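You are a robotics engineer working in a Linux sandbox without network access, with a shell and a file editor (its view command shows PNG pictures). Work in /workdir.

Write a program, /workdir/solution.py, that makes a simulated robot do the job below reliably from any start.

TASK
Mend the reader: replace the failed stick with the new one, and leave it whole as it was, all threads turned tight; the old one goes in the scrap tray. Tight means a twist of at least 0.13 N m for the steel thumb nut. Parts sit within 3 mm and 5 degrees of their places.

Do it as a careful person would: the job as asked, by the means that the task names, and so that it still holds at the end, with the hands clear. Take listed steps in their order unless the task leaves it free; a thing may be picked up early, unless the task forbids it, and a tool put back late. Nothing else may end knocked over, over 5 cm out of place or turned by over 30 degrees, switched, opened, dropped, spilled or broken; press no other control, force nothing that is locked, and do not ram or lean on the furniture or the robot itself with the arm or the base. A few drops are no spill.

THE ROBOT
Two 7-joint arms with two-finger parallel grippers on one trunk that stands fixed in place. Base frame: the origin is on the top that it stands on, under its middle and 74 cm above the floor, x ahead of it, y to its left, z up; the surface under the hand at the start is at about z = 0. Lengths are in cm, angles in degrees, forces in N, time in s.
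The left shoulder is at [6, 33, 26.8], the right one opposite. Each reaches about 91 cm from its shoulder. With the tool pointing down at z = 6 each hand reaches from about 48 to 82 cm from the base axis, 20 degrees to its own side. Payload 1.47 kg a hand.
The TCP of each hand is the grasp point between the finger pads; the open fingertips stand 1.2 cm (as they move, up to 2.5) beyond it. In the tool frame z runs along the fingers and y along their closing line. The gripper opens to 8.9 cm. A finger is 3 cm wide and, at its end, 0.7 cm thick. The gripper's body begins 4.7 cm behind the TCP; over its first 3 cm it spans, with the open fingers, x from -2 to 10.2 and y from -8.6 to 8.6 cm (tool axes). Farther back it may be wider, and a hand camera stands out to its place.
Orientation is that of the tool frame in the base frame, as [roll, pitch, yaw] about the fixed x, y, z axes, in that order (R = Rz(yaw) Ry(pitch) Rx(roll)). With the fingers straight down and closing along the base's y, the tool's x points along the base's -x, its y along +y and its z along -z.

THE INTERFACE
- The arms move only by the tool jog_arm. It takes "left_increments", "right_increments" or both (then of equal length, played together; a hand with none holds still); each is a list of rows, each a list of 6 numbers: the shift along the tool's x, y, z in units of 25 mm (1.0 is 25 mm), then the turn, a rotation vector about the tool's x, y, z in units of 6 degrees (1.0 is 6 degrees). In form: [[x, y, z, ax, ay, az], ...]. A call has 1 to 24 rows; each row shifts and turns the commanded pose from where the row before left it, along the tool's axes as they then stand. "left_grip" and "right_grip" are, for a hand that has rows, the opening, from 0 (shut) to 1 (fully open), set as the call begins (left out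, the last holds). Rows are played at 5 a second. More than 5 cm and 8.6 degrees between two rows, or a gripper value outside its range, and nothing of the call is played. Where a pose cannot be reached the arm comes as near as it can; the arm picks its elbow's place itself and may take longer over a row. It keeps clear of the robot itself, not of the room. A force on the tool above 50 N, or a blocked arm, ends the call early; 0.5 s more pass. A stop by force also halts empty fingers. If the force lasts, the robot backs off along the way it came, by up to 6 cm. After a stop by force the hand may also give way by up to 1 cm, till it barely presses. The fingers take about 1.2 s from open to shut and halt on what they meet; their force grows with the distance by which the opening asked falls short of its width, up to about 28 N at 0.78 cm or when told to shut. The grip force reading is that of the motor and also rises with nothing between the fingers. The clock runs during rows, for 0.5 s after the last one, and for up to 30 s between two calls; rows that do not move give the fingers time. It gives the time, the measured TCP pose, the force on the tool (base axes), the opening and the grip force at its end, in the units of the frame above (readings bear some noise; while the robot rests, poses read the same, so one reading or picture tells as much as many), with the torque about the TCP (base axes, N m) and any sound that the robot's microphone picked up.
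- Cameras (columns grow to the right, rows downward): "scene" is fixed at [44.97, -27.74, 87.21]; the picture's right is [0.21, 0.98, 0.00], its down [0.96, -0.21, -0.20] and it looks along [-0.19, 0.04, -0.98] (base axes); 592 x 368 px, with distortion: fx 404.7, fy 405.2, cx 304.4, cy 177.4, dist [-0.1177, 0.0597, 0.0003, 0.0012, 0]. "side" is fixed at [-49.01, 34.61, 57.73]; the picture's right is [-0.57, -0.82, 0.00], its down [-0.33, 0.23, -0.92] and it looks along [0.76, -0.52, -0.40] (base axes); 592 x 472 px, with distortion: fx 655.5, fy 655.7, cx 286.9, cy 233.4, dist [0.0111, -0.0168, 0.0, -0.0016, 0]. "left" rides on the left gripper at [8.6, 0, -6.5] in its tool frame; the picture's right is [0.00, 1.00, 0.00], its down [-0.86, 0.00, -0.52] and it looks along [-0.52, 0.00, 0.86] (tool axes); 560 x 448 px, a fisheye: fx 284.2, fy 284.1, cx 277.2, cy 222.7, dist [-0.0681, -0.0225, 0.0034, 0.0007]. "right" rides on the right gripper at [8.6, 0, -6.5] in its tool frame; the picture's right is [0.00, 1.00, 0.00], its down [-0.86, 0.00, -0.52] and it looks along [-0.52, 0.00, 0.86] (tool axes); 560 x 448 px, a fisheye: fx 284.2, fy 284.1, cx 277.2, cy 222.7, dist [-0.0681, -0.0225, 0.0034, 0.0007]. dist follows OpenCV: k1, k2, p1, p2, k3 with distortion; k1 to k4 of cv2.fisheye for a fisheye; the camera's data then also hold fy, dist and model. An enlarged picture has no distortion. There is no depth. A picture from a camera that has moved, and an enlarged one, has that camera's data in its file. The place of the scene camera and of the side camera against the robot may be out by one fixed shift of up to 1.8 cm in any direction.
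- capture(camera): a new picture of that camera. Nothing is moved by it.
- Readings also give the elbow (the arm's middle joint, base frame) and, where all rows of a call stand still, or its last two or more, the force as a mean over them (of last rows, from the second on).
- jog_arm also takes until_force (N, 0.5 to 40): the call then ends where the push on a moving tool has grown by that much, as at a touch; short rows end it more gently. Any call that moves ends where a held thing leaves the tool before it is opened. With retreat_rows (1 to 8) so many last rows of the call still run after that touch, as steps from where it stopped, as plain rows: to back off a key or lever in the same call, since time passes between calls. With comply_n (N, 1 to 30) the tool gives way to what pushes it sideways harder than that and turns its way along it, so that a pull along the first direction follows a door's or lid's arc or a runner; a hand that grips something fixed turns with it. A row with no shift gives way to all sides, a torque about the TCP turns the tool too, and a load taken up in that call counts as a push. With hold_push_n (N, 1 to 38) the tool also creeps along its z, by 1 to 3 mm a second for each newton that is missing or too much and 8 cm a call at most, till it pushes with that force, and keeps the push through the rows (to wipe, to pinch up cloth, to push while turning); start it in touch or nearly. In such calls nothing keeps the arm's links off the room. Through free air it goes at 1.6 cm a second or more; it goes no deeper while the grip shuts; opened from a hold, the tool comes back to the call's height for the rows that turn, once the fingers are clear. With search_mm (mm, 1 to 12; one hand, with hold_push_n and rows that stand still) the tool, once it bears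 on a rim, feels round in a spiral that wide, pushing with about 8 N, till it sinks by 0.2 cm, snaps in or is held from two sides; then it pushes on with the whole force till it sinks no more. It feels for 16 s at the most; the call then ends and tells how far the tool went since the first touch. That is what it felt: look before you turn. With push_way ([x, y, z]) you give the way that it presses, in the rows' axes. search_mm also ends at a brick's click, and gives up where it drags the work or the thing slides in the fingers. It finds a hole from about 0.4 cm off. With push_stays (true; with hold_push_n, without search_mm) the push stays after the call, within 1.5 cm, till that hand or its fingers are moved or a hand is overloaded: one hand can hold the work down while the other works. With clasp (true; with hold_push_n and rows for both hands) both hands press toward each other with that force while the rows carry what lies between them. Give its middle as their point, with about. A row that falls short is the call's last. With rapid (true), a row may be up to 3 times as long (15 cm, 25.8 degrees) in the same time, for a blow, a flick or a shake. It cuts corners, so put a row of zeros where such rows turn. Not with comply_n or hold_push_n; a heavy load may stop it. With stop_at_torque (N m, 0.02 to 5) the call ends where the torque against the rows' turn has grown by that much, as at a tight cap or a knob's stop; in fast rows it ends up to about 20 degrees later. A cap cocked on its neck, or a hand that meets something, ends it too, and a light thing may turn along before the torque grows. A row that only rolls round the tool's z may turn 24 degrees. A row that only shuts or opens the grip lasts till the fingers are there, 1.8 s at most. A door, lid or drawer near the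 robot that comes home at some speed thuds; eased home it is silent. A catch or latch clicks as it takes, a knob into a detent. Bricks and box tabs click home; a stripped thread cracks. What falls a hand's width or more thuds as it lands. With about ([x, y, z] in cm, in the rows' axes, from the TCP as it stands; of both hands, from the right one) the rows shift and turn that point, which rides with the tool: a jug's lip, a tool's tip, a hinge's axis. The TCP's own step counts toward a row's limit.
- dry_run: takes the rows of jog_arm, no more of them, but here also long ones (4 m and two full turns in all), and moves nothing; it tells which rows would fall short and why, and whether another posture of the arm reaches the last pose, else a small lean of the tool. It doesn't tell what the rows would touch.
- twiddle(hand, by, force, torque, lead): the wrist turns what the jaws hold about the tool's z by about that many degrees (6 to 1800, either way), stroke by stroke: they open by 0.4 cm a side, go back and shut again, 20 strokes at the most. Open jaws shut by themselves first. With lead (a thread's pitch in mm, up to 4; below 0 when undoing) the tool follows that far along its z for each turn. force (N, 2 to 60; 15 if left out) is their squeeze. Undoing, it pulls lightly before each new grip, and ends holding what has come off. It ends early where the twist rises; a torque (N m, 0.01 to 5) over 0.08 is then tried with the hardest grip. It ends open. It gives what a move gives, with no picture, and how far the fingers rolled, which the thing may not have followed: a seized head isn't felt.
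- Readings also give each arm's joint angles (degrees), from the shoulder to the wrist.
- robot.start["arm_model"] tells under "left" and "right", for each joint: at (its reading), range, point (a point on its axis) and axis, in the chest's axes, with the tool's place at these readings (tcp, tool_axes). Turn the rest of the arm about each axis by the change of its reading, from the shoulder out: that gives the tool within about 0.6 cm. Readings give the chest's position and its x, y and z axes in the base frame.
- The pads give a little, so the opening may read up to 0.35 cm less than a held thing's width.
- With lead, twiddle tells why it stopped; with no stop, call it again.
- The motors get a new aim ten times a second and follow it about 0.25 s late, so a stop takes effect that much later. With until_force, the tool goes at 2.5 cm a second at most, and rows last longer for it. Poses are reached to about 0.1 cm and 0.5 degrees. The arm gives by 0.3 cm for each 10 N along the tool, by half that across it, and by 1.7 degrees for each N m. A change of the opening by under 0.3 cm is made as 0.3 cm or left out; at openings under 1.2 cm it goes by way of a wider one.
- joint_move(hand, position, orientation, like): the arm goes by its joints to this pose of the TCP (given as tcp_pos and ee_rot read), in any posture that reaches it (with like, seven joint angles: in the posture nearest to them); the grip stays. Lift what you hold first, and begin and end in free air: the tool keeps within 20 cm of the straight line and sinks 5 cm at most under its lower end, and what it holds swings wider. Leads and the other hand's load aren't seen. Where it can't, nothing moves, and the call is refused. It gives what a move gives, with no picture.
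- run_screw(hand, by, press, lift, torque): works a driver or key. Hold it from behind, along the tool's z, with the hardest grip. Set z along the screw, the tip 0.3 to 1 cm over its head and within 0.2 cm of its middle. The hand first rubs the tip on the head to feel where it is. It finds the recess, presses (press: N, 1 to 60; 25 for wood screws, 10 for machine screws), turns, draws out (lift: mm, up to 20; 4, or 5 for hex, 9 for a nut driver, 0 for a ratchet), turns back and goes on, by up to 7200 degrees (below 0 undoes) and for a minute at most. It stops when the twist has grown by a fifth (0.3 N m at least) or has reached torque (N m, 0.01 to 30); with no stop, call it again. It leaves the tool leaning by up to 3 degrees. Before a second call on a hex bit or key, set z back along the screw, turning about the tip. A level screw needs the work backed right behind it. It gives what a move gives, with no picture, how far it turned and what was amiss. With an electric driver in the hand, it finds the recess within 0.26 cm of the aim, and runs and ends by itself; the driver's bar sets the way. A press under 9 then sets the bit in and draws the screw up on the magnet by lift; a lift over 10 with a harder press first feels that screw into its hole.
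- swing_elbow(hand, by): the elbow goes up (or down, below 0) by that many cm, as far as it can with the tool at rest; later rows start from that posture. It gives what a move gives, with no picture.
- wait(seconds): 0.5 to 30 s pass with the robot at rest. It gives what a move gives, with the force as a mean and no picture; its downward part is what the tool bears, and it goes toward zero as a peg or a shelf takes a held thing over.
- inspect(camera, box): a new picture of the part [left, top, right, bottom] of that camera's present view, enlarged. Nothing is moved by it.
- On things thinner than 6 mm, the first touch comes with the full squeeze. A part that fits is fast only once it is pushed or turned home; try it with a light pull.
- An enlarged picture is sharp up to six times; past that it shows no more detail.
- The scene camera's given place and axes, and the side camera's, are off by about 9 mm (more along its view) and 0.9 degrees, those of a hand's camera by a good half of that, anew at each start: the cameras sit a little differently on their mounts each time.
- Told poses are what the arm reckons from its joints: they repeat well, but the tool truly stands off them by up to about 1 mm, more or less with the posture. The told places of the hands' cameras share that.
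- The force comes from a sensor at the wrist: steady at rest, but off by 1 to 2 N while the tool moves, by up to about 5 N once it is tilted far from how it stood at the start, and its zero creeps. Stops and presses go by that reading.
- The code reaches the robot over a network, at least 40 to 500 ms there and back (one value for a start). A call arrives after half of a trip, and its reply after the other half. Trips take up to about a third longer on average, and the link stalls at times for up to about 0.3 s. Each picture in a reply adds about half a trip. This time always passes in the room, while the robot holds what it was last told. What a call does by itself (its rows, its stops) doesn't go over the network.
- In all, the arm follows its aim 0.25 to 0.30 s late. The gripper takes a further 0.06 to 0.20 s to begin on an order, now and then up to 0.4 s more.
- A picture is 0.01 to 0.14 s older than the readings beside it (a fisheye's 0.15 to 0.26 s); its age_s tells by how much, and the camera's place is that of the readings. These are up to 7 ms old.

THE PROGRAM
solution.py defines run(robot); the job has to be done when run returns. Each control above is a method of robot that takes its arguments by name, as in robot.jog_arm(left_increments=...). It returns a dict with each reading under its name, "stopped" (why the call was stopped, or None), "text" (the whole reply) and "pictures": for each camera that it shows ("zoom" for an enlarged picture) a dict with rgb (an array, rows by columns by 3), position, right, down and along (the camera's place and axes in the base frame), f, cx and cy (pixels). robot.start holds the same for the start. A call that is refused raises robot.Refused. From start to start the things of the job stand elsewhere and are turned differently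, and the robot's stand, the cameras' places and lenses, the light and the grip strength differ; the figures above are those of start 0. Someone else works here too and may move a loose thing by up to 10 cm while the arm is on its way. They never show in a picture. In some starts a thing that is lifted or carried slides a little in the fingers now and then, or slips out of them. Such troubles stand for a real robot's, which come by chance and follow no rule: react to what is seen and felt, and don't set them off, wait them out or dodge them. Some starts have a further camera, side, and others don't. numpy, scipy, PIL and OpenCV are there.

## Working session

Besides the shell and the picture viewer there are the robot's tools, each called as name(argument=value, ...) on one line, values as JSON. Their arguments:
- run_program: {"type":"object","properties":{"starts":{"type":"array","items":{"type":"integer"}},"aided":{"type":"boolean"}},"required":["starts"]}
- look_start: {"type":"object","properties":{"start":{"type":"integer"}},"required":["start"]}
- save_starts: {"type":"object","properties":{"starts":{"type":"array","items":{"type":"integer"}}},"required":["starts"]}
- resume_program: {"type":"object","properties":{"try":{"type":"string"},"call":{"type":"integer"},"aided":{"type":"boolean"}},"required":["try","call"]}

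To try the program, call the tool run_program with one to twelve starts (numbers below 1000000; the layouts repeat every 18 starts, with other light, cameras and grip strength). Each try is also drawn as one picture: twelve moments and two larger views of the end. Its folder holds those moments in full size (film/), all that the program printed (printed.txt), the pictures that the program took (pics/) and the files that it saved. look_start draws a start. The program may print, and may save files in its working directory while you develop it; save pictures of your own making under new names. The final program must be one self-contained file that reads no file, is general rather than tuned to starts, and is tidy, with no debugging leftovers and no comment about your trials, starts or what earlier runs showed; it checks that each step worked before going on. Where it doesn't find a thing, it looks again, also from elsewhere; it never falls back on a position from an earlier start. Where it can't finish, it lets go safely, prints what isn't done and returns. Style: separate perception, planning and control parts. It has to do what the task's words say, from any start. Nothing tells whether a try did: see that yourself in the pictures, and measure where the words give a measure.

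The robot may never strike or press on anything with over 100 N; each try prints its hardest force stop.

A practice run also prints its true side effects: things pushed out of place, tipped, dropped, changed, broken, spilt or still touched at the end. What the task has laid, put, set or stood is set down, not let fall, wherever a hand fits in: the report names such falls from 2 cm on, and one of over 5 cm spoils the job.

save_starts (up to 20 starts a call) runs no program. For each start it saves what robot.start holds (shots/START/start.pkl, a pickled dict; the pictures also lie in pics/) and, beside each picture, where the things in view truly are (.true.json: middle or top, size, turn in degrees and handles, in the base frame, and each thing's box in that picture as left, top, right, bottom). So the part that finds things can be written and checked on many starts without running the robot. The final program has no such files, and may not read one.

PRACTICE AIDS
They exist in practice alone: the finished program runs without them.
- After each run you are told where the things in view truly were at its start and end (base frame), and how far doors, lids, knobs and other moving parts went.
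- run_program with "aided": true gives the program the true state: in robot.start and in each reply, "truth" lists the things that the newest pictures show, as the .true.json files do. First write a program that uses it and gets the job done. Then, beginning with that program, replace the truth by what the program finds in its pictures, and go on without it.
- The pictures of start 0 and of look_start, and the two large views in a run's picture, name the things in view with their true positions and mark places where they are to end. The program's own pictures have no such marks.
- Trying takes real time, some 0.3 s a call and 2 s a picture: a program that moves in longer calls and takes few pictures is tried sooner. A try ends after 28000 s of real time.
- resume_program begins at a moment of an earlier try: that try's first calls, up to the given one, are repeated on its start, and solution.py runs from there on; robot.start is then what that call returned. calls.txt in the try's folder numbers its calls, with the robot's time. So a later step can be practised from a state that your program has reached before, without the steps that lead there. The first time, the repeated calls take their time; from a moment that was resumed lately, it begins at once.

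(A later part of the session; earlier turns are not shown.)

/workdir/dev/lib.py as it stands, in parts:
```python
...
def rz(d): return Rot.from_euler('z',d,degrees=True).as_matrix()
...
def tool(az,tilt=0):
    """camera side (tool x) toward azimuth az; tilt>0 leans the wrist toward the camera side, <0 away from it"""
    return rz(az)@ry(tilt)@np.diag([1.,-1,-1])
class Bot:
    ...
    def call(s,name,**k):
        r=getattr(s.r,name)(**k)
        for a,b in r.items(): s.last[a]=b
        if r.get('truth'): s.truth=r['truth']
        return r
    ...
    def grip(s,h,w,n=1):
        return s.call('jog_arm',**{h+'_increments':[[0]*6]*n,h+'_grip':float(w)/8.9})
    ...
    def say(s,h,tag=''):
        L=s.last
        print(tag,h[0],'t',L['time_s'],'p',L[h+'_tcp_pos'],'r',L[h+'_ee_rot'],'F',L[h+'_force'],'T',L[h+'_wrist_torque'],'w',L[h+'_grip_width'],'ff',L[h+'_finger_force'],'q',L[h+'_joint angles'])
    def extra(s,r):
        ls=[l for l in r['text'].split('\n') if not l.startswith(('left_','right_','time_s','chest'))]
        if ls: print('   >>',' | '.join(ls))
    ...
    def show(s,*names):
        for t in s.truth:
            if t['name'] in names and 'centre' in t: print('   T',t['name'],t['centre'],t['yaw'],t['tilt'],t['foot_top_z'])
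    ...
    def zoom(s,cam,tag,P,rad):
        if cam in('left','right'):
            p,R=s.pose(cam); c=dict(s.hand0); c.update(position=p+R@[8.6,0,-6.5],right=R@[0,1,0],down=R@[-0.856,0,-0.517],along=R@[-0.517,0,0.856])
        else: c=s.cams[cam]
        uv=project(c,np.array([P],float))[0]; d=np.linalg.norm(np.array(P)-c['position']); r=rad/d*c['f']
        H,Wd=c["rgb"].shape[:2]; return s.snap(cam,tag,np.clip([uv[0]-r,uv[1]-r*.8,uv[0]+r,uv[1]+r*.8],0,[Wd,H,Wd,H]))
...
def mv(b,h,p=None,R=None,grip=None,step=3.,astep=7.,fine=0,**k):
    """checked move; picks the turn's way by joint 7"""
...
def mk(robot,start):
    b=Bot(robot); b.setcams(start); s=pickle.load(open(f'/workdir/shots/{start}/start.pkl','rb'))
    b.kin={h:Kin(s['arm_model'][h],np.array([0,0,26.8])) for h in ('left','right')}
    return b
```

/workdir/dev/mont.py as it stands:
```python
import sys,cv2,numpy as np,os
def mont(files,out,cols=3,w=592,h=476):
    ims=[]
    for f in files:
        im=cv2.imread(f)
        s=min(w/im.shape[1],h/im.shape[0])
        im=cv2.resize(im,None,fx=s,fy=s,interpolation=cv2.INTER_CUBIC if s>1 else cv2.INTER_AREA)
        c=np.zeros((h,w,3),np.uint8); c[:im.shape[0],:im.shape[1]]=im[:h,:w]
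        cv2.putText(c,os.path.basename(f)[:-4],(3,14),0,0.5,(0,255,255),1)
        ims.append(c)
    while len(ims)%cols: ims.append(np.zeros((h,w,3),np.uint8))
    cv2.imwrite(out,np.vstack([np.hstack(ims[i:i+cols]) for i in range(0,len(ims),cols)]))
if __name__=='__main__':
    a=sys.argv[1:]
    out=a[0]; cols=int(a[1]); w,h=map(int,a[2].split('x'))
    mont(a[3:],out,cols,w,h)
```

```bash
cd /workdir/runs; tail -42 022_start1/calls.txt | head -16; python3 ../dev/mont.py ../dev/m.png 3 620x520 022_start1/s_*.png
```

```text
443 724.6 s inspect
444 726.2 s jog_arm
445 727.4 s jog_arm
446 728.5 s jog_arm
447 730.7 s jog_arm
448 732.2 s jog_arm
449 733.7 s jog_arm
450 738.0 s joint_move
451 741.1 s jog_arm
452 743.8 s jog_arm
453 745.3 s jog_arm
454 746.8 s jog_arm
455 748.5 s jog_arm
456 748.9 s inspect
457 750.6 s jog_arm
458 752.1 s jog_arm
```

View /workdir/dev/m.png

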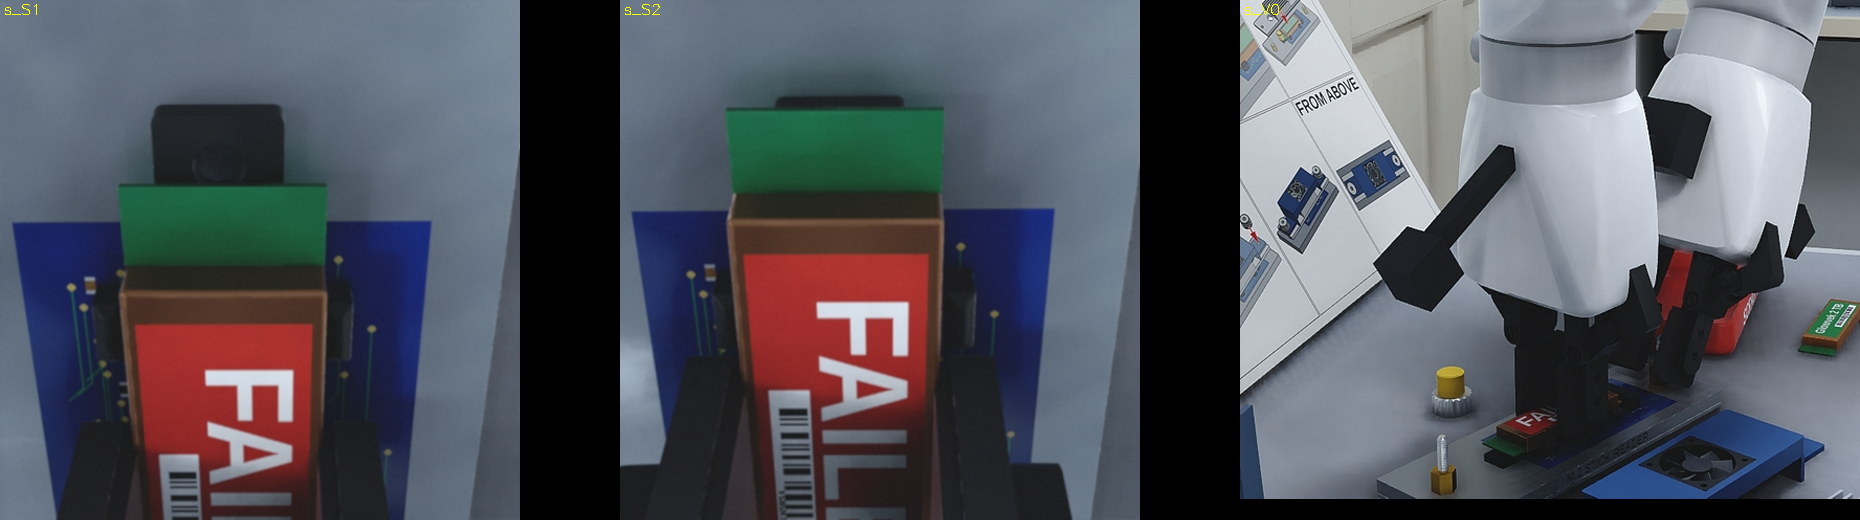

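```bash
cd /workdir; cat > solution.py <<'EOF'
import sys; sys.path.insert(0,'/workdir/dev')
from lib import *
def run(robot):
    b=mk(robot,1); h='left'
    c=np.array([32.93,-3.2,0]); yaw=-117; W=lambda x,y,z: c+rz(yaw)@[x,y,z]
    R=tool(yaw+180)
    def step(dx,dz,n):
        for i in range(n):
            r=b.call('jog_arm',left_increments=[[-dx/2.5,0,-dz/2.5,0,0,0]]+Z*2); print(np.round(rz(-yaw)@r['left_force'],1),np.round(rz(-yaw)@(r['left_tcp_pos']-c),2),np.round(rz(-yaw)@r['right_force'],1),r.get('heard'))
    g='right'; Rh=tool(yaw,28); tip=lambda P,R: P-R[:,2]*2.48
    b.zoom(g,'H0',W(8,0,2),4)
    d=(np.array([0,0,-1.])+Rh[:,2]*(-Rh[2,2]))*.015*7
    for i in range(3):
        r=b.call('wait',seconds=1); b.say(g)
    for i in range(4):
        r=b.call('jog_arm',right_increments=[list(Rh.T@d/2.5/3)+[0,0,0]]+Z*2); b.say(g); b.extra(r)
    mv(b,g,tip(W(7.2,0,3),Rh),Rh); mv(b,g,tip(W(7.2,0,2.15),Rh),Rh,step=.4,fine=1); b.grip(g,0,2); b.say(g); b.zoom(g,'H1',W(8,0,2),4)
    print('down'); step(0,-.05,6)
    b.zoom(h,'S0',W(-3,0,2),2.5)
EOF
```

```text
(no output)
```

resume_program(try="022_start1", call=454, aided=true)

```text
start 1: the program ran to its end; ended at 776 s after 20 calls; force stops 1, the hardest at 51 N; side effects: nvme base is still touched; nvme old is still touched; picture: runs/023_start1/film.png
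truly, at the start (base frame, cm): reader base middle [32.9, -3.1, 2.0], turned -117.0 degrees; heat sink middle [32.9, -3.1, 3.1], turned -117.0 degrees; fan hood middle [32.9, -3.1, 3.8], turned -117.0 degrees; new stick middle [20.9, -22.6, 0.4], turned -9.0 degrees; steel thumb nut middle [36.5, 4.0, 3.5], turned -117.0 degrees; steel thumb nut middle [29.2, -10.2, 3.5], turned -117.0 degrees; scrap tray top [30.0, -23.3, 0.4], turned -90.0 degrees; side panel middle [38.5, 26.7, 5.8], turned -90.0 degrees; side panel middle [42.1, 26.7, 5.8], turned -90.0 degrees; red thumb nut middle [28.5, 18.2, 0.6], turned -90.0 degrees; side panel holder middle [40.0, 26.7, 0.8], turned -90.0 degrees; red thumb nut middle [28.5, 23.7, 0.6], turned -90.0 degrees; backup cell middle [19.5, 19.2, 2.5], turned -90.0 degrees; scrap tray middle [30.0, -23.3, 1.1], turned -90.0 degrees; case fan middle [20.5, 25.7, 2.9], turned -90.0 degrees; red thumb nut middle [28.5, 29.2, 0.6], turned -90.0 degrees
truly, at the end (base frame, cm): reader base middle [32.9, -3.2, 2.0], turned -117.0 degrees; heat sink middle [17.8, 4.5, 0.9], turned -117.0 degrees; fan hood middle [25.0, 0.9, 1.2], turned -117.0 degrees; new stick middle [20.9, -22.6, 0.4], turned -9.0 degrees; retaining plug middle [40.2, -6.7, 1.3], turned -116.0 degrees; steel thumb nut middle [40.2, -6.7, 0.6], turned -96.0 degrees; steel thumb nut middle [36.3, -14.0, 0.6], turned -97.0 degrees; failed stick middle [33.1, -2.9, 1.9], turned -27.0 degrees; scrap tray top [30.0, -23.3, 0.4], turned -90.0 degrees; scrap tray middle [30.0, -23.3, 1.1], turned -90.0 degrees; red thumb nut middle [28.5, 18.2, 0.6], turned -90.0 degrees; backup cell middle [19.5, 19.2, 2.5], turned -90.0 degrees; red thumb nut middle [28.5, 23.7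, 0.6], turned -90.0 degrees; reader leaflet middle [61.6, -15.6, 13.3], turned -91.0 degrees; side panel middle [38.5, 26.7, 5.8], turned -90.0 degrees; side panel holder middle [40.0, 26.7, 0.8], turned -90.0 degrees
 r t 749.2 p [29.21, -10.63, 4.06] r [-180.0, 27.9, -117.3] F [-3.9, -3.7, 14.8] T [-0.11, 0.17, 0.01] w 2.64 ff 1.5 q [122.9, -9.5, -77.3, 155.0, 143.6, -0.6, 17.1]
 r t 751.1 p [29.21, -10.63, 4.06] r [-180.0, 27.9, -117.3] F [-4.0, -3.8, 14.7] T [-0.09, 0.14, 0.0] w 2.64 ff 1.6 q [122.9, -9.5, -77.3, 155.0, 143.6, -0.6, 17.1]
 r t 753.0 p [29.21, -10.63, 4.06] r [-180.0, 27.9, -117.3] F [-3.9, -3.8, 14.8] T [-0.11, 0.16, 0.01] w 2.64 ff 1.8 q [122.9, -9.5, -77.3, 155.0, 143.6, -0.6, 17.1]
 r t 754.5 p [29.23, -10.62, 4.05] r [179.9, 27.7, -117.4] F [-5.5, -7.3, 21.2] T [-0.18, 0.22, 0.03] w 2.68 ff 2.1 q [123.9, -9.5, -78.1, 154.9, 143.0, -0.9, 18.0]
   >> right joints allow a turn about the tool's z of: [200.0, -210.0]
 r t 756.1 p [29.25, -10.65, 4.09] r [179.7, 27.7, -117.4] F [0.0, 0.0, -0.3] T [0.03, -0.02, -0.01] w 2.53 ff 0.0 q [123.6, -9.8, -78.0, 154.9, 142.8, -1.1, 17.9]
   >> right joints allow a turn about the tool's z of: [200.0, -220.0] | stops so far: 1, the hardest at 51 N | stopped in row 3 (right hand): the force on the tool passed its limit at 51 N (the readings are from after the stop); the commanded pose is now the measured one
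 r t 757.6 p [29.29, -10.68, 4.06] r [179.9, 27.5, -117.4] F [-1.5, -2.8, 6.0] T [-0.07, -0.02, -0.05] w 2.6 ff 0.0 q [124.1, -9.5, -78.3, 154.8, 142.8, -1.1, 18.3]
   >> right joints allow a turn about the tool's z of: [200.0, -220.0] | stops so far: 1, the hardest at 51 N
 r t 759.1 p [29.29, -10.68, 4.06] r [179.9, 27.5, -117.4] F [-1.4, -2.7, 6.1] T [-0.09, 0.0, -0.03] w 2.6 ff 0.0 q [124.1, -9.5, -78.3, 154.8, 142.8, -1.1, 18.3]
   >> right joints allow a turn about the tool's z of: [200.0, -220.0] | stops so far: 1, the hardest at 51 N
 r t 765.6 p [29.18, -10.62, 4.39] r [-179.9, 28.2, -116.7] F [-1.0, 0.0, 0.7] T [0.1, 0.03, 0.05] w 1.08 ff 28.3 q [119.3, -10.3, -73.9, 155.1, 143.9, -1.2, 16.0]
down
[ 0.3 -0.5  0.6] [0.17 0.01 4.26] [-0. -1.  0.] None
[ 0.2 -0.6  1.4] [0.18 0.   4.18] [-0.3 -1.   0.1] None
[ 0.4 -0.5  1. ] [0.18 0.   4.18] [ 0.  -0.9  0. ] None
[ 0.2 -1.   3.7] [0.19 0.01 4.18] [-0.4 -1.   0. ] None
[-0.  -1.3  4.4] [0.19 0.01 4.18] [-0.  -0.8 -0.1] None
[-0.1 -1.7  6.4] [0.19 0.02 4.16] [-0.3 -1.  -0.1] None
```

```bash
cd /workdir; cat > solution.py <<'EOF'
import sys; sys.path.insert(0,'/workdir/dev')
from lib import *
def run(robot):
    b=mk(robot,1); h='left'
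    c=np.array([32.93,-3.2,0]); yaw=-117; W=lambda x,y,z: c+rz(yaw)@[x,y,z]
    R=tool(yaw+180)
    def step(dx,dz,n):
        for i in range(n):
            r=b.call('jog_arm',left_increments=[[-dx/2.5,0,-dz/2.5,0,0,0]]+Z*2); print(np.round(rz(-yaw)@r['left_force'],1),np.round(rz(-yaw)@(r['left_tcp_pos']-c),2),np.round(rz(-yaw)@r['right_force'],1),r.get('heard'),r['stopped'])
            if r.get('heard'): return
    print('fwd'); step(.08,0,18); b.zoom(h,'S1',W(-3,0,2),2.5); b.show('reader base','failed stick')
    step(.08,0,2); b.zoom(h,'S2',W(-3,0,2),2.5)
    print('back'); step(-.08,0,20); b.zoom(h,'S3',W(-3,0,2),2.5); b.show('reader base','failed stick')
    step(-.08,0,3); b.zoom(h,'S4',W(-3,0,2),2.5)
EOF
tail -1 runs/023_start1/calls.txt
```

```text
474 775.6 s inspect
```

resume_program(try="023_start1", call=474, aided=true)

```text
start 1: the program ran to its end; ended at 837 s after 43 calls; force stops 1, the hardest at 51 N; side effects: nvme base is still touched; nvme old is still touched; picture: runs/024_start1/film.png
truly, at the start (base frame, cm): reader base middle [32.9, -3.1, 2.0], turned -117.0 degrees; heat sink middle [32.9, -3.1, 3.1], turned -117.0 degrees; fan hood middle [32.9, -3.1, 3.8], turned -117.0 degrees; new stick middle [20.9, -22.6, 0.4], turned -9.0 degrees; steel thumb nut middle [36.5, 4.0, 3.5], turned -117.0 degrees; steel thumb nut middle [29.2, -10.2, 3.5], turned -117.0 degrees; scrap tray top [30.0, -23.3, 0.4], turned -90.0 degrees; side panel middle [38.5, 26.7, 5.8], turned -90.0 degrees; side panel middle [42.1, 26.7, 5.8], turned -90.0 degrees; red thumb nut middle [28.5, 18.2, 0.6], turned -90.0 degrees; side panel holder middle [40.0, 26.7, 0.8], turned -90.0 degrees; red thumb nut middle [28.5,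 23.7, 0.6], turned -90.0 degrees; backup cell middle [19.5, 19.2, 2.5], turned -90.0 degrees; scrap tray middle [30.0, -23.3, 1.1], turned -90.0 degrees; case fan middle [20.5, 25.7, 2.9], turned -90.0 degrees; red thumb nut middle [28.5, 29.2, 0.6], turned -90.0 degrees
truly, at the end (base frame, cm): reader base middle [32.9, -3.1, 2.0], turned -117.0 degrees; heat sink middle [17.8, 4.5, 0.9], turned -117.0 degrees; fan hood middle [25.0, 0.9, 1.2], turned -117.0 degrees; new stick middle [20.9, -22.6, 0.4], turned -9.0 degrees; retaining plug middle [40.2, -6.7, 1.3], turned -116.0 degrees; steel thumb nut middle [40.2, -6.7, 0.6], turned -96.0 degrees; steel thumb nut middle [36.3, -14.0, 0.6], turned -97.0 degrees; failed stick middle [33.1, -2.9, 1.8], turned -27.0 degrees; scrap tray middle [30.0, -23.3, 1.1], turned -90.0 degrees; red thumb nut middle [28.5, 18.2, 0.6], turned -90.0 degrees; backup cell middle [19.5, 19.2, 2.5], turned -90.0 degrees; red thumb nut middle [28.5, 23.7, 0.6], turned -90.0 degrees; side panel middle [38.5, 26.7, 5.8], turned -90.0 degrees; reader leaflet middle [61.6, -15.6, 13.3], turned -91.0 degrees; side panel holder middle [40.0, 26.7, 0.8], turned -90.0 degrees; side panel middle [42.1, 26.7, 5.8], turned -90.0 degrees
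5 4.14] [ 0.2 -1.   0.2] None None
[-2.4 -1.7  6.9] [0.24 0.04 4.14] [ 0.5 -0.6  0.4] None None
[-1.7 -0.5  4. ] [0.45 0.04 4.06] [ 0.1 -0.8  0. ] None None
[-1.2 -0.6  4.2] [0.58 0.03 4.06] [ 0.7 -1.   1. ] None None
[-1.4 -1.   4.4] [0.59 0.03 4.06] [ 0.2 -0.7  0.1] None None
[-1.5 -0.4  4.5] [0.73 0.02 4.06] [-0. -1.  0.] None None
[-1.2 -0.3  3.5] [0.73 0.02 4.06] [ 0.3 -0.8  0.1] None None
[-3.5 -0.8  4.9] [0.74 0.03 4.06] [ 0.7 -0.5  0.9] None None
[-5.1 -2.1  6.3] [0.74 0.03 4.06] [-0.1 -0.7  0.1] None None
[-5.2 -1.7  6. ] [0.75 0.03 4.06] [ 0.1 -0.8  0.1] None None
[-6.7 -1.4  5.7] [0.77 0.03 4.07] [ 0.9 -0.3  0.6] None None
[-8.3 -2.8  7.5] [0.79 0.03 4.06] [ 0.9 -0.1  0. ] None None
[-8.7 -0.8  5.6] [0.82 0.02 4.06] [2.5 0.  0.6] None None
[-10.2  -1.8   6.7] [0.84 0.03 4.06] [ 3.6 -0.1  1.5] None None
[-9.7 -2.   6.7] [0.84 0.04 4.06] [ 2.7 -0.1  0. ] None None
[-12.   -1.8   7.6] [0.91 0.07 4.1 ] [3.5 1.  0. ] None None
[-11.9  -2.1   7.9] [0.92 0.07 4.1 ] [3.3 0.9 0. ] None None
   T reader base [32.9, -3.3, 2.0] -117.0 0 [0.0, 3.9]
   T failed stick [32.8, -3.6, 1.8] -27.0 89 [1.4, 2.3]
[-12.   -3.2   7.5] [1.04 0.01 4.04] [5.4 0.9 2.4] snap None
back
[-10.4  -2.3   7.5] [1.04 0.01 4.04] [4.9 0.6 1.2] None None
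[-8.2 -2.6  7. ] [1.03 0.02 4.04] [5.  1.1 2. ] None None
[-8.4 -2.4  7.1] [1.03 0.02 4.04] [5.  1.  1.8] None None
[-6.4 -1.   5.9] [1.03 0.01 4.03] [4.3 0.7 0.2] None None
[-4.7 -2.2  6.3] [1.02 0.02 4.03] [5.3 0.9 2. ] None None
[-3.6 -0.7  3.9] [1.02 0.02 4.03] [4.8 0.9 1.2] None None
[-2.5 -0.2  4.6] [1.03 0.01 4.03] [4.4 1.  0.8] None None
[-0.8 -0.5  3.8] [1.03 0.01 4.03] [5.  0.9 1.9] None None
[1.8 1.1 2.9] [ 1.01 -0.    4.03] [3.8 0.2 0.2] None None
[ 1.5 -1.   4. ] [ 0.99 -0.01  4.05] [4.3 0.3 1.9] None None
[ 2.1 -1.1  3.9] [ 0.98 -0.01  4.05] [4.1 0.3 1.2] None None
[ 1.4 -1.3  4.8] [ 0.91 -0.04  4.04] [ 2.6 -0.4  0.6] None None
[3.9 0.9 1.8] [ 0.87 -0.05  4.04] [ 0.4 -0.9  0.2] None None
[ 4.1 -1.4  3.4] [ 0.86 -0.06  4.04] [ 0.  -1.3  0.7] None None
[5.9 0.  2.2] [ 0.85 -0.05  4.04] [-0.3 -1.   0.8] None None
[6.8 0.1 2. ] [ 0.73 -0.03  4.05] [-2.  -1.1  0.2] None None
[ 0.2 -1.1  4.2] [0.29 0.02 4.04] [-2.9 -1.3 -0.1] pop None
   T reader base [32.9, -3.1, 2.0] -117.0 0 [0.0, 3.9]
   T failed stick [33.1, -3.0, 1.8] -27.0 90 [1.4, 2.2]
[-0.3 -0.8  3.9] [0.29 0.02 4.04] [-2.8 -1.6  0.2] None None
[ 1.2 -1.4  4.3] [ 0.21 -0.    4.03] [-2.9 -1.1  0.2] None None
[2.2 0.7 2.7] [ 0.17 -0.01  4.03] [-2.7 -1.5  0.1] None None
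```

```bash
cd /workdir
python3 - <<'EOF'
import cv2
a=cv2.imread('dev/scenes0.png');b=cv2.imread('dev/scenes1.png');print(a.shape,b.shape)
EOF
```

```text
(1104, 1776, 3) (1104, 1776, 3)
```

View /workdir/dev/scenes0.png

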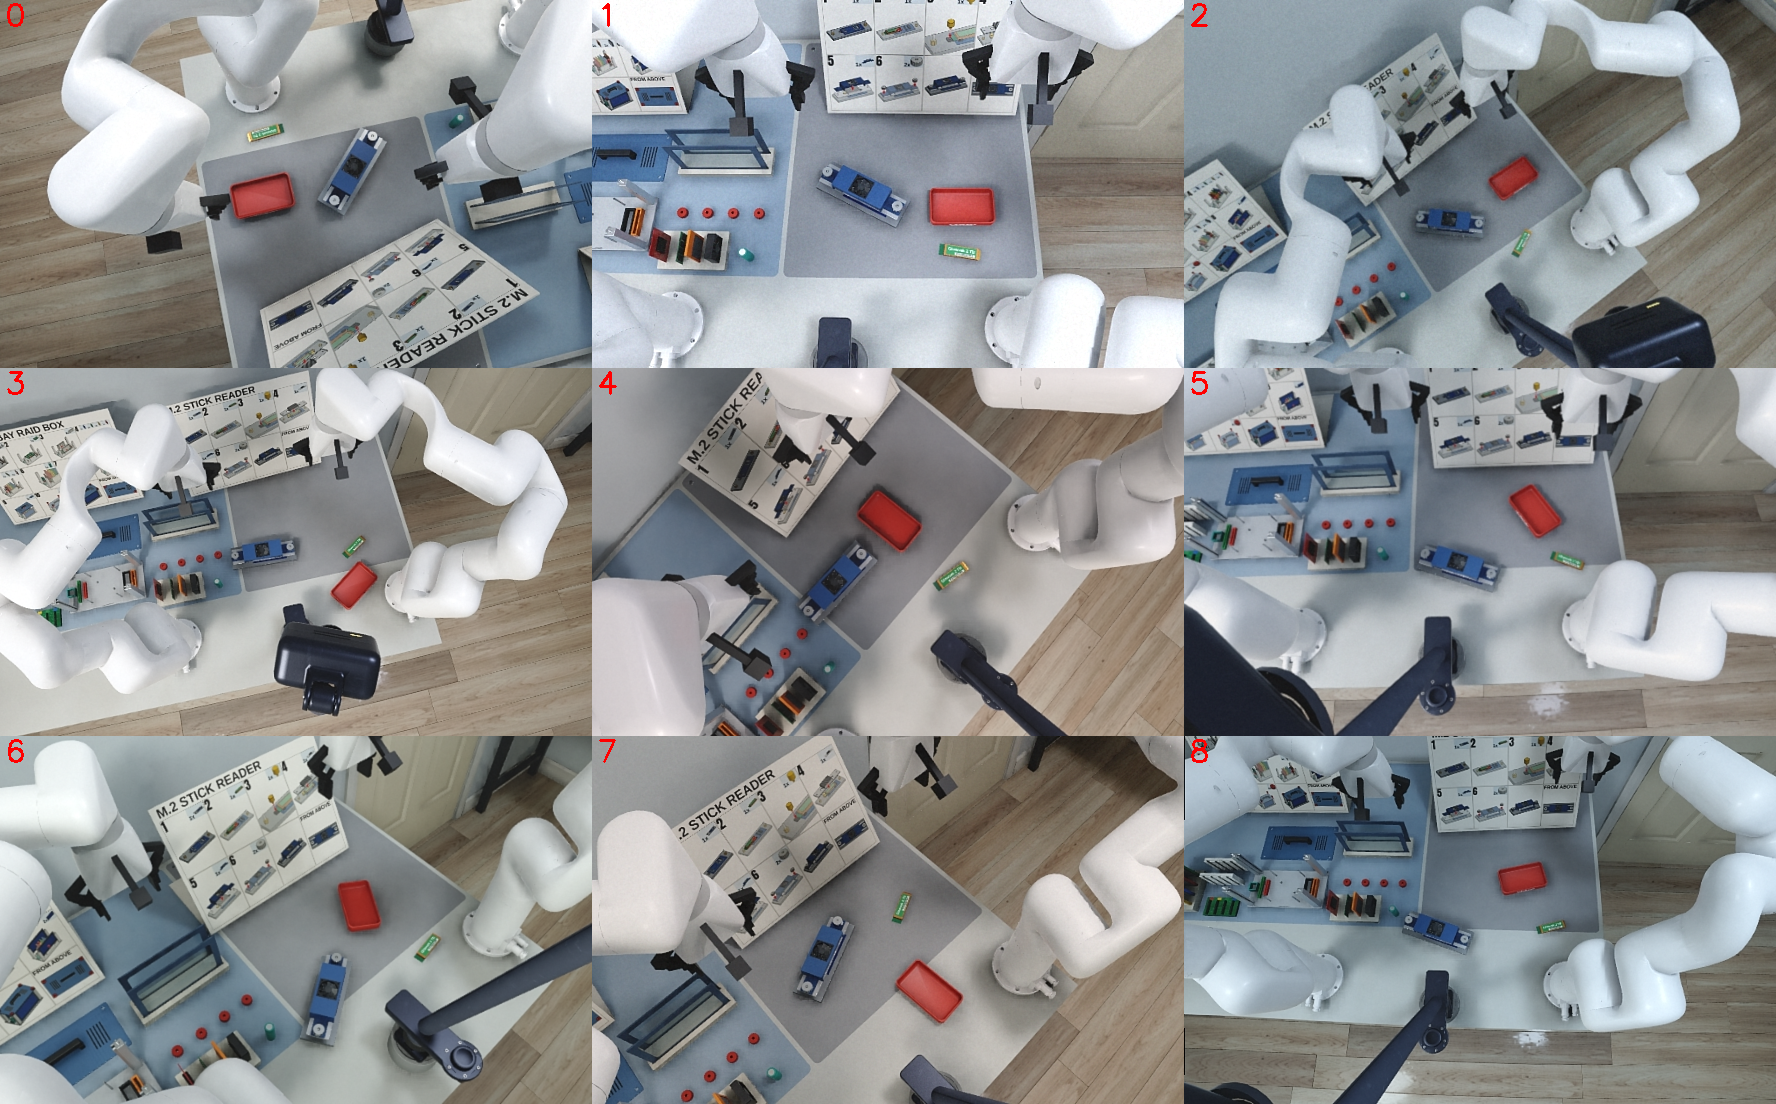

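View /workdir/dev/scenes1.png

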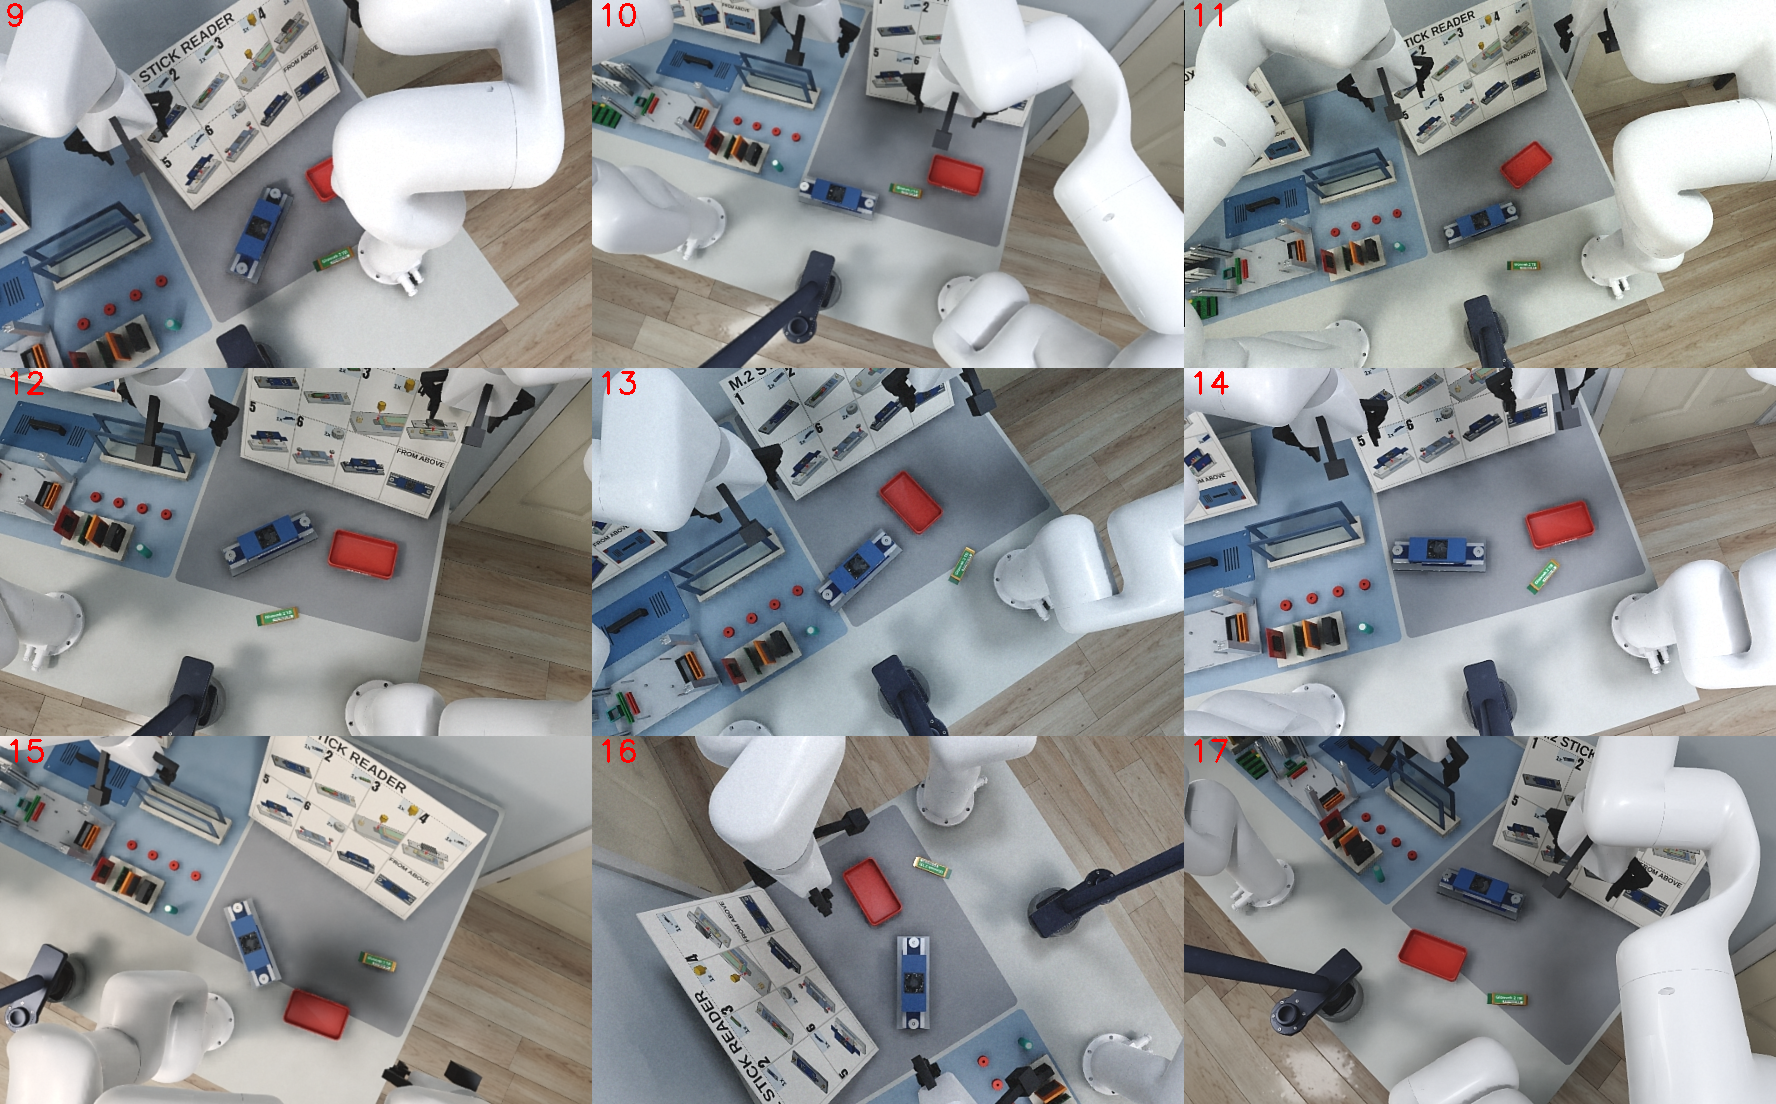

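```bash
cd /workdir/runs; python3 ../dev/mont.py ../dev/m.png 4 480x480 008_start1/s_gz[0-6].png 008_start1/s_rightn1.png 012_start1/s_A0?.png 012_start1/s_B0?.png
```

```text
(no output)
```

View /workdir/dev/m.png

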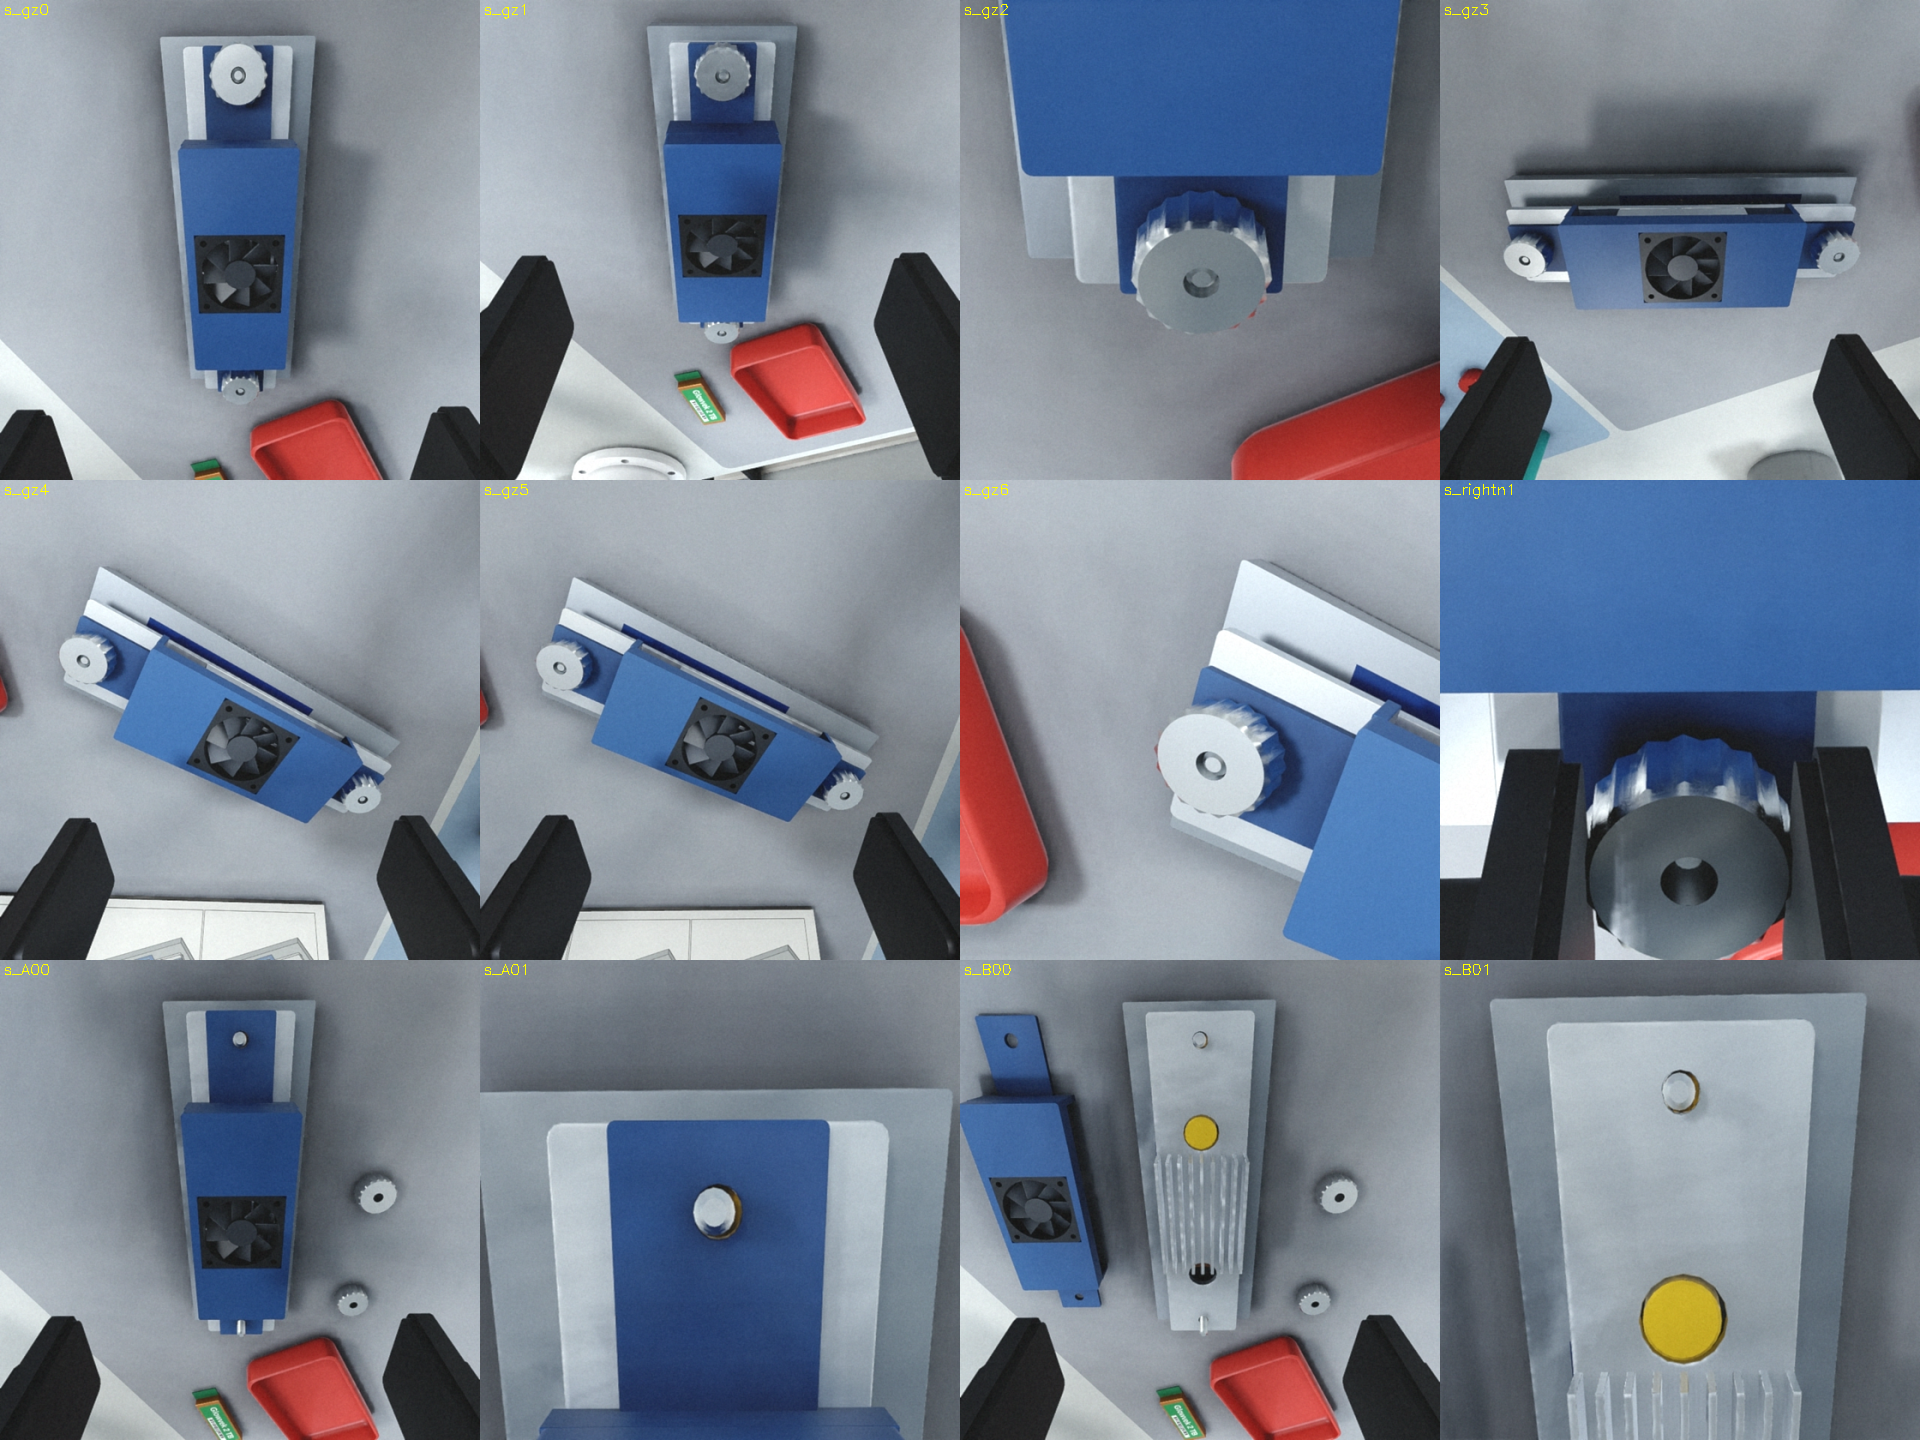

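```bash
cd /workdir; mkdir -p src; python3 - <<'EOF'
import pickle,numpy as np
for r in ('008','012','021'):
    S=pickle.load(open(f'runs/{r}_start1/shots.pkl','rb'))
    for s in S[:2]+S[-1:]:
        p=s['pic']; print(r,s['tag'],{k:(v if k!='rgb' else v.shape) for k,v in p.items()}, s['state'][s['cam']+'_tcp_pos'] if s['cam'] in('left','right') else '', s['state'].get(s['cam']+'_ee_rot'))
s=pickle.load(open('shots/1/start.pkl','rb'))
print(s['arm_model']['right']); print({k:v for k,v in s.items() if k not in('pictures','arm_model','text')})
import json
for i in (1,):
    for f in ('scene','left','right'):
        for t in json.load(open(f'shots/{i}/pics/000_{f}.true.json'))['things']:
            if 'leaflet' in t['name']: print(t)
EOF
```

```text
008 g0 {'position': array([36.91,  4.53, 22.44]), 'right': array([ 0.8883, -0.4593, -0.0011]), 'down': array([-0.3919, -0.7592,  0.5196]), 'along': array([-0.2395, -0.4611, -0.8544]), 'f': 284.2, 'cx': 277.2, 'cy': 222.7, 'fy': 284.1, 'dist': array([-0.0681, -0.0225,  0.0034,  0.0007]), 'model': 'fisheye', 'age_s': 0.169, 'rgb': (448, 560, 3)} [32.93, -3.03, 15.97] [-179.9, 0.2, 62.5]
008 gz0 {'position': array([36.89,  4.52, 22.43]), 'right': array([ 0.8886, -0.4587, -0.0012]), 'down': array([-0.3914, -0.7595,  0.5196]), 'along': array([-0.2393, -0.4613, -0.8543]), 'f': 470.5, 'cx': 279.0, 'cy': 363.4, 'age_s': 0.172, 'rgb': (560, 560, 3)} [32.93, -3.03, 15.97] [-179.9, 0.2, 62.5]
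008 leftn1 {'position': array([32.65, -3.77, 15.64]), 'right': array([-0.8891,  0.4576, -0.0039]), 'down': array([0.3912, 0.7645, 0.5125]), 'along': array([ 0.2375,  0.4541, -0.8587]), 'f': 1235.8, 'cx': 271.2, 'cy': 123.1, 'age_s': 0.184, 'rgb': (560, 560, 3)} [36.6, 3.96, 9.05] [-179.8, -0.2, -117.2]
012 A00 {'position': array([36.91,  4.61, 19.42]), 'right': array([ 8.928e-01, -4.504e-01, -1.000e-04]), 'down': array([-0.3858, -0.7647,  0.5162]), 'along': array([-0.2326, -0.4608, -0.8565]), 'f': 396.9, 'cx': 279.1, 'cy': 318.7, 'age_s': 0.158, 'rgb': (560, 560, 3)} [32.98, -3.02, 13.01] [180.0, -0.1, 63.3]
012 A01 {'position': array([36.91,  4.6 , 19.43]), 'right': array([ 8.928e-01, -4.503e-01, -1.000e-04]), 'down': array([-0.3856, -0.7648,  0.5162]), 'along': array([-0.2326, -0.4609, -0.8564]), 'f': 1244.3, 'cx': 272.4, 'cy': 1004.7, 'age_s': 0.167, 'rgb': (560, 560, 3)} [32.98, -3.02, 13.01] [180.0, -0.1, 63.3]
012 C30 {'position': array([34.39, -8.29, 15.44]), 'right': array([-0.4532, -0.8915, -0.0054]), 'down': array([-0.7661,  0.3863,  0.5136]), 'along': array([-0.4558,  0.2368, -0.858 ]), 'f': 1171.8, 'cx': 273.5, 'cy': 650.2, 'age_s': 0.156, 'rgb': (560, 560, 3)} [26.64, -4.33, 9.04] [-179.5, -0.5, -26.8]
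021 S0 {'position': array([36.7 ,  4.21, 10.58]), 'right': array([ 0.8927, -0.4507,  0.0034]), 'down': array([-0.3864, -0.7615,  0.5205]), 'along': array([-0.232 , -0.4659, -0.8539]), 'f': 1420.0, 'cx': 283.9, 'cy': -345.3, 'age_s': 0.186, 'rgb': (560, 560, 3)} [32.81, -3.4, 4.07] [179.9, 0.2, 63.2]
021 S1 {'position': array([36.71,  4.2 , 11.37]), 'right': array([ 0.8926, -0.4509,  0.0031]), 'down': array([-0.3863, -0.7612,  0.5208]), 'along': array([-0.2324, -0.4661, -0.8537]), 'f': 1502.5, 'cx': 281.0, 'cy': -300.3, 'age_s': 0.179, 'rgb': (560, 560, 3)} [32.81, -3.41, 4.87] [179.9, 0.2, 63.2]
021 S9 {'position': array([-0.39, -9.99, 88.34]), 'right': array([ 0.0196, -0.9998,  0.    ]), 'down': array([-0.9306, -0.0182, -0.3655]), 'along': array([ 0.3654,  0.0072, -0.9308]), 'f': 3562.5, 'cx': 604.7, 'cy': 415.6, 'age_s': 0.067, 'rgb': (373, 592, 3)}  None
{'at': [72.01, -46.79, -39.97, 126.16, -27.95, 92.74, -139.31], 'range': [[-175.0, 175.0], [-116.0, 118.0], [-175.0, 175.0], [-3.0, 181.0], [-175.0, 175.0], [-95.0, 178.0], [-175.0, 175.0]], 'point': [[6.0, -33.0, 0.0], [6.0, -33.0, 0.0], [-0.6, -53.31, 20.06], [3.46, -51.73, 23.0], [31.51, -32.38, 31.45], [31.51, -32.38, 31.45], [37.27, -27.42, 21.74]], 'axis': [[0.0, 0.0, 1.0], [-0.9511, 0.3089, 0.0], [-0.2251, -0.6933, 0.6846], [-0.5931, 0.655, 0.4682], [0.757, 0.6517, 0.0471], [-0.6525, 0.7578, 0.0001], [-0.0006, -0.0004, -1.0]], 'slides': [False, False, False, False, False, False, False], 'tcp': [37.26, -27.43, 6.76], 'tool_axes': [[-1.0, -0.0006, 0.0006], [-0.0006, 1.0, -0.0004], [-0.0006, -0.0004, -1.0]]}
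{'stopped': None, 'time_s': 0.0, 'left_tcp_pos': [37.92, 9.76, 29.28], 'left_ee_rot': [180.0, 0.0, 180.0], 'left_force': [0.0, 0.0, 0.1], 'left_wrist_torque': [0.01, 0.0, 0.01], 'left_grip_width': 8.89, 'left_finger_force': 0.0, 'left_joint angles': [44.5, -16.3, -7.4, 122.9, -2.2, 73.3, -142.0], 'left_elbow': [4.1, 35.7, 56.4], 'right_tcp_pos': [37.28, -27.41, 33.58], 'right_ee_rot': [180.0, 0.0, -179.9], 'right_force': [0.0, -0.1, 0.1], 'right_wrist_torque': [0.01, 0.0, 0.0], 'right_grip_width': 8.89, 'right_finger_force': 0.1, 'right_joint angles': [72.0, -46.8, -40.0, 126.2, -28.0, 92.7, -139.3], 'right_elbow': [3.5, -51.69, 49.79], 'chest position': [0.0, -0.02, 26.79], 'chest axes': [[1.0, 0.0004, 0.0], [-0.0004, 1.0, 0.0], [0.0, 0.0, 1.0]]}
```

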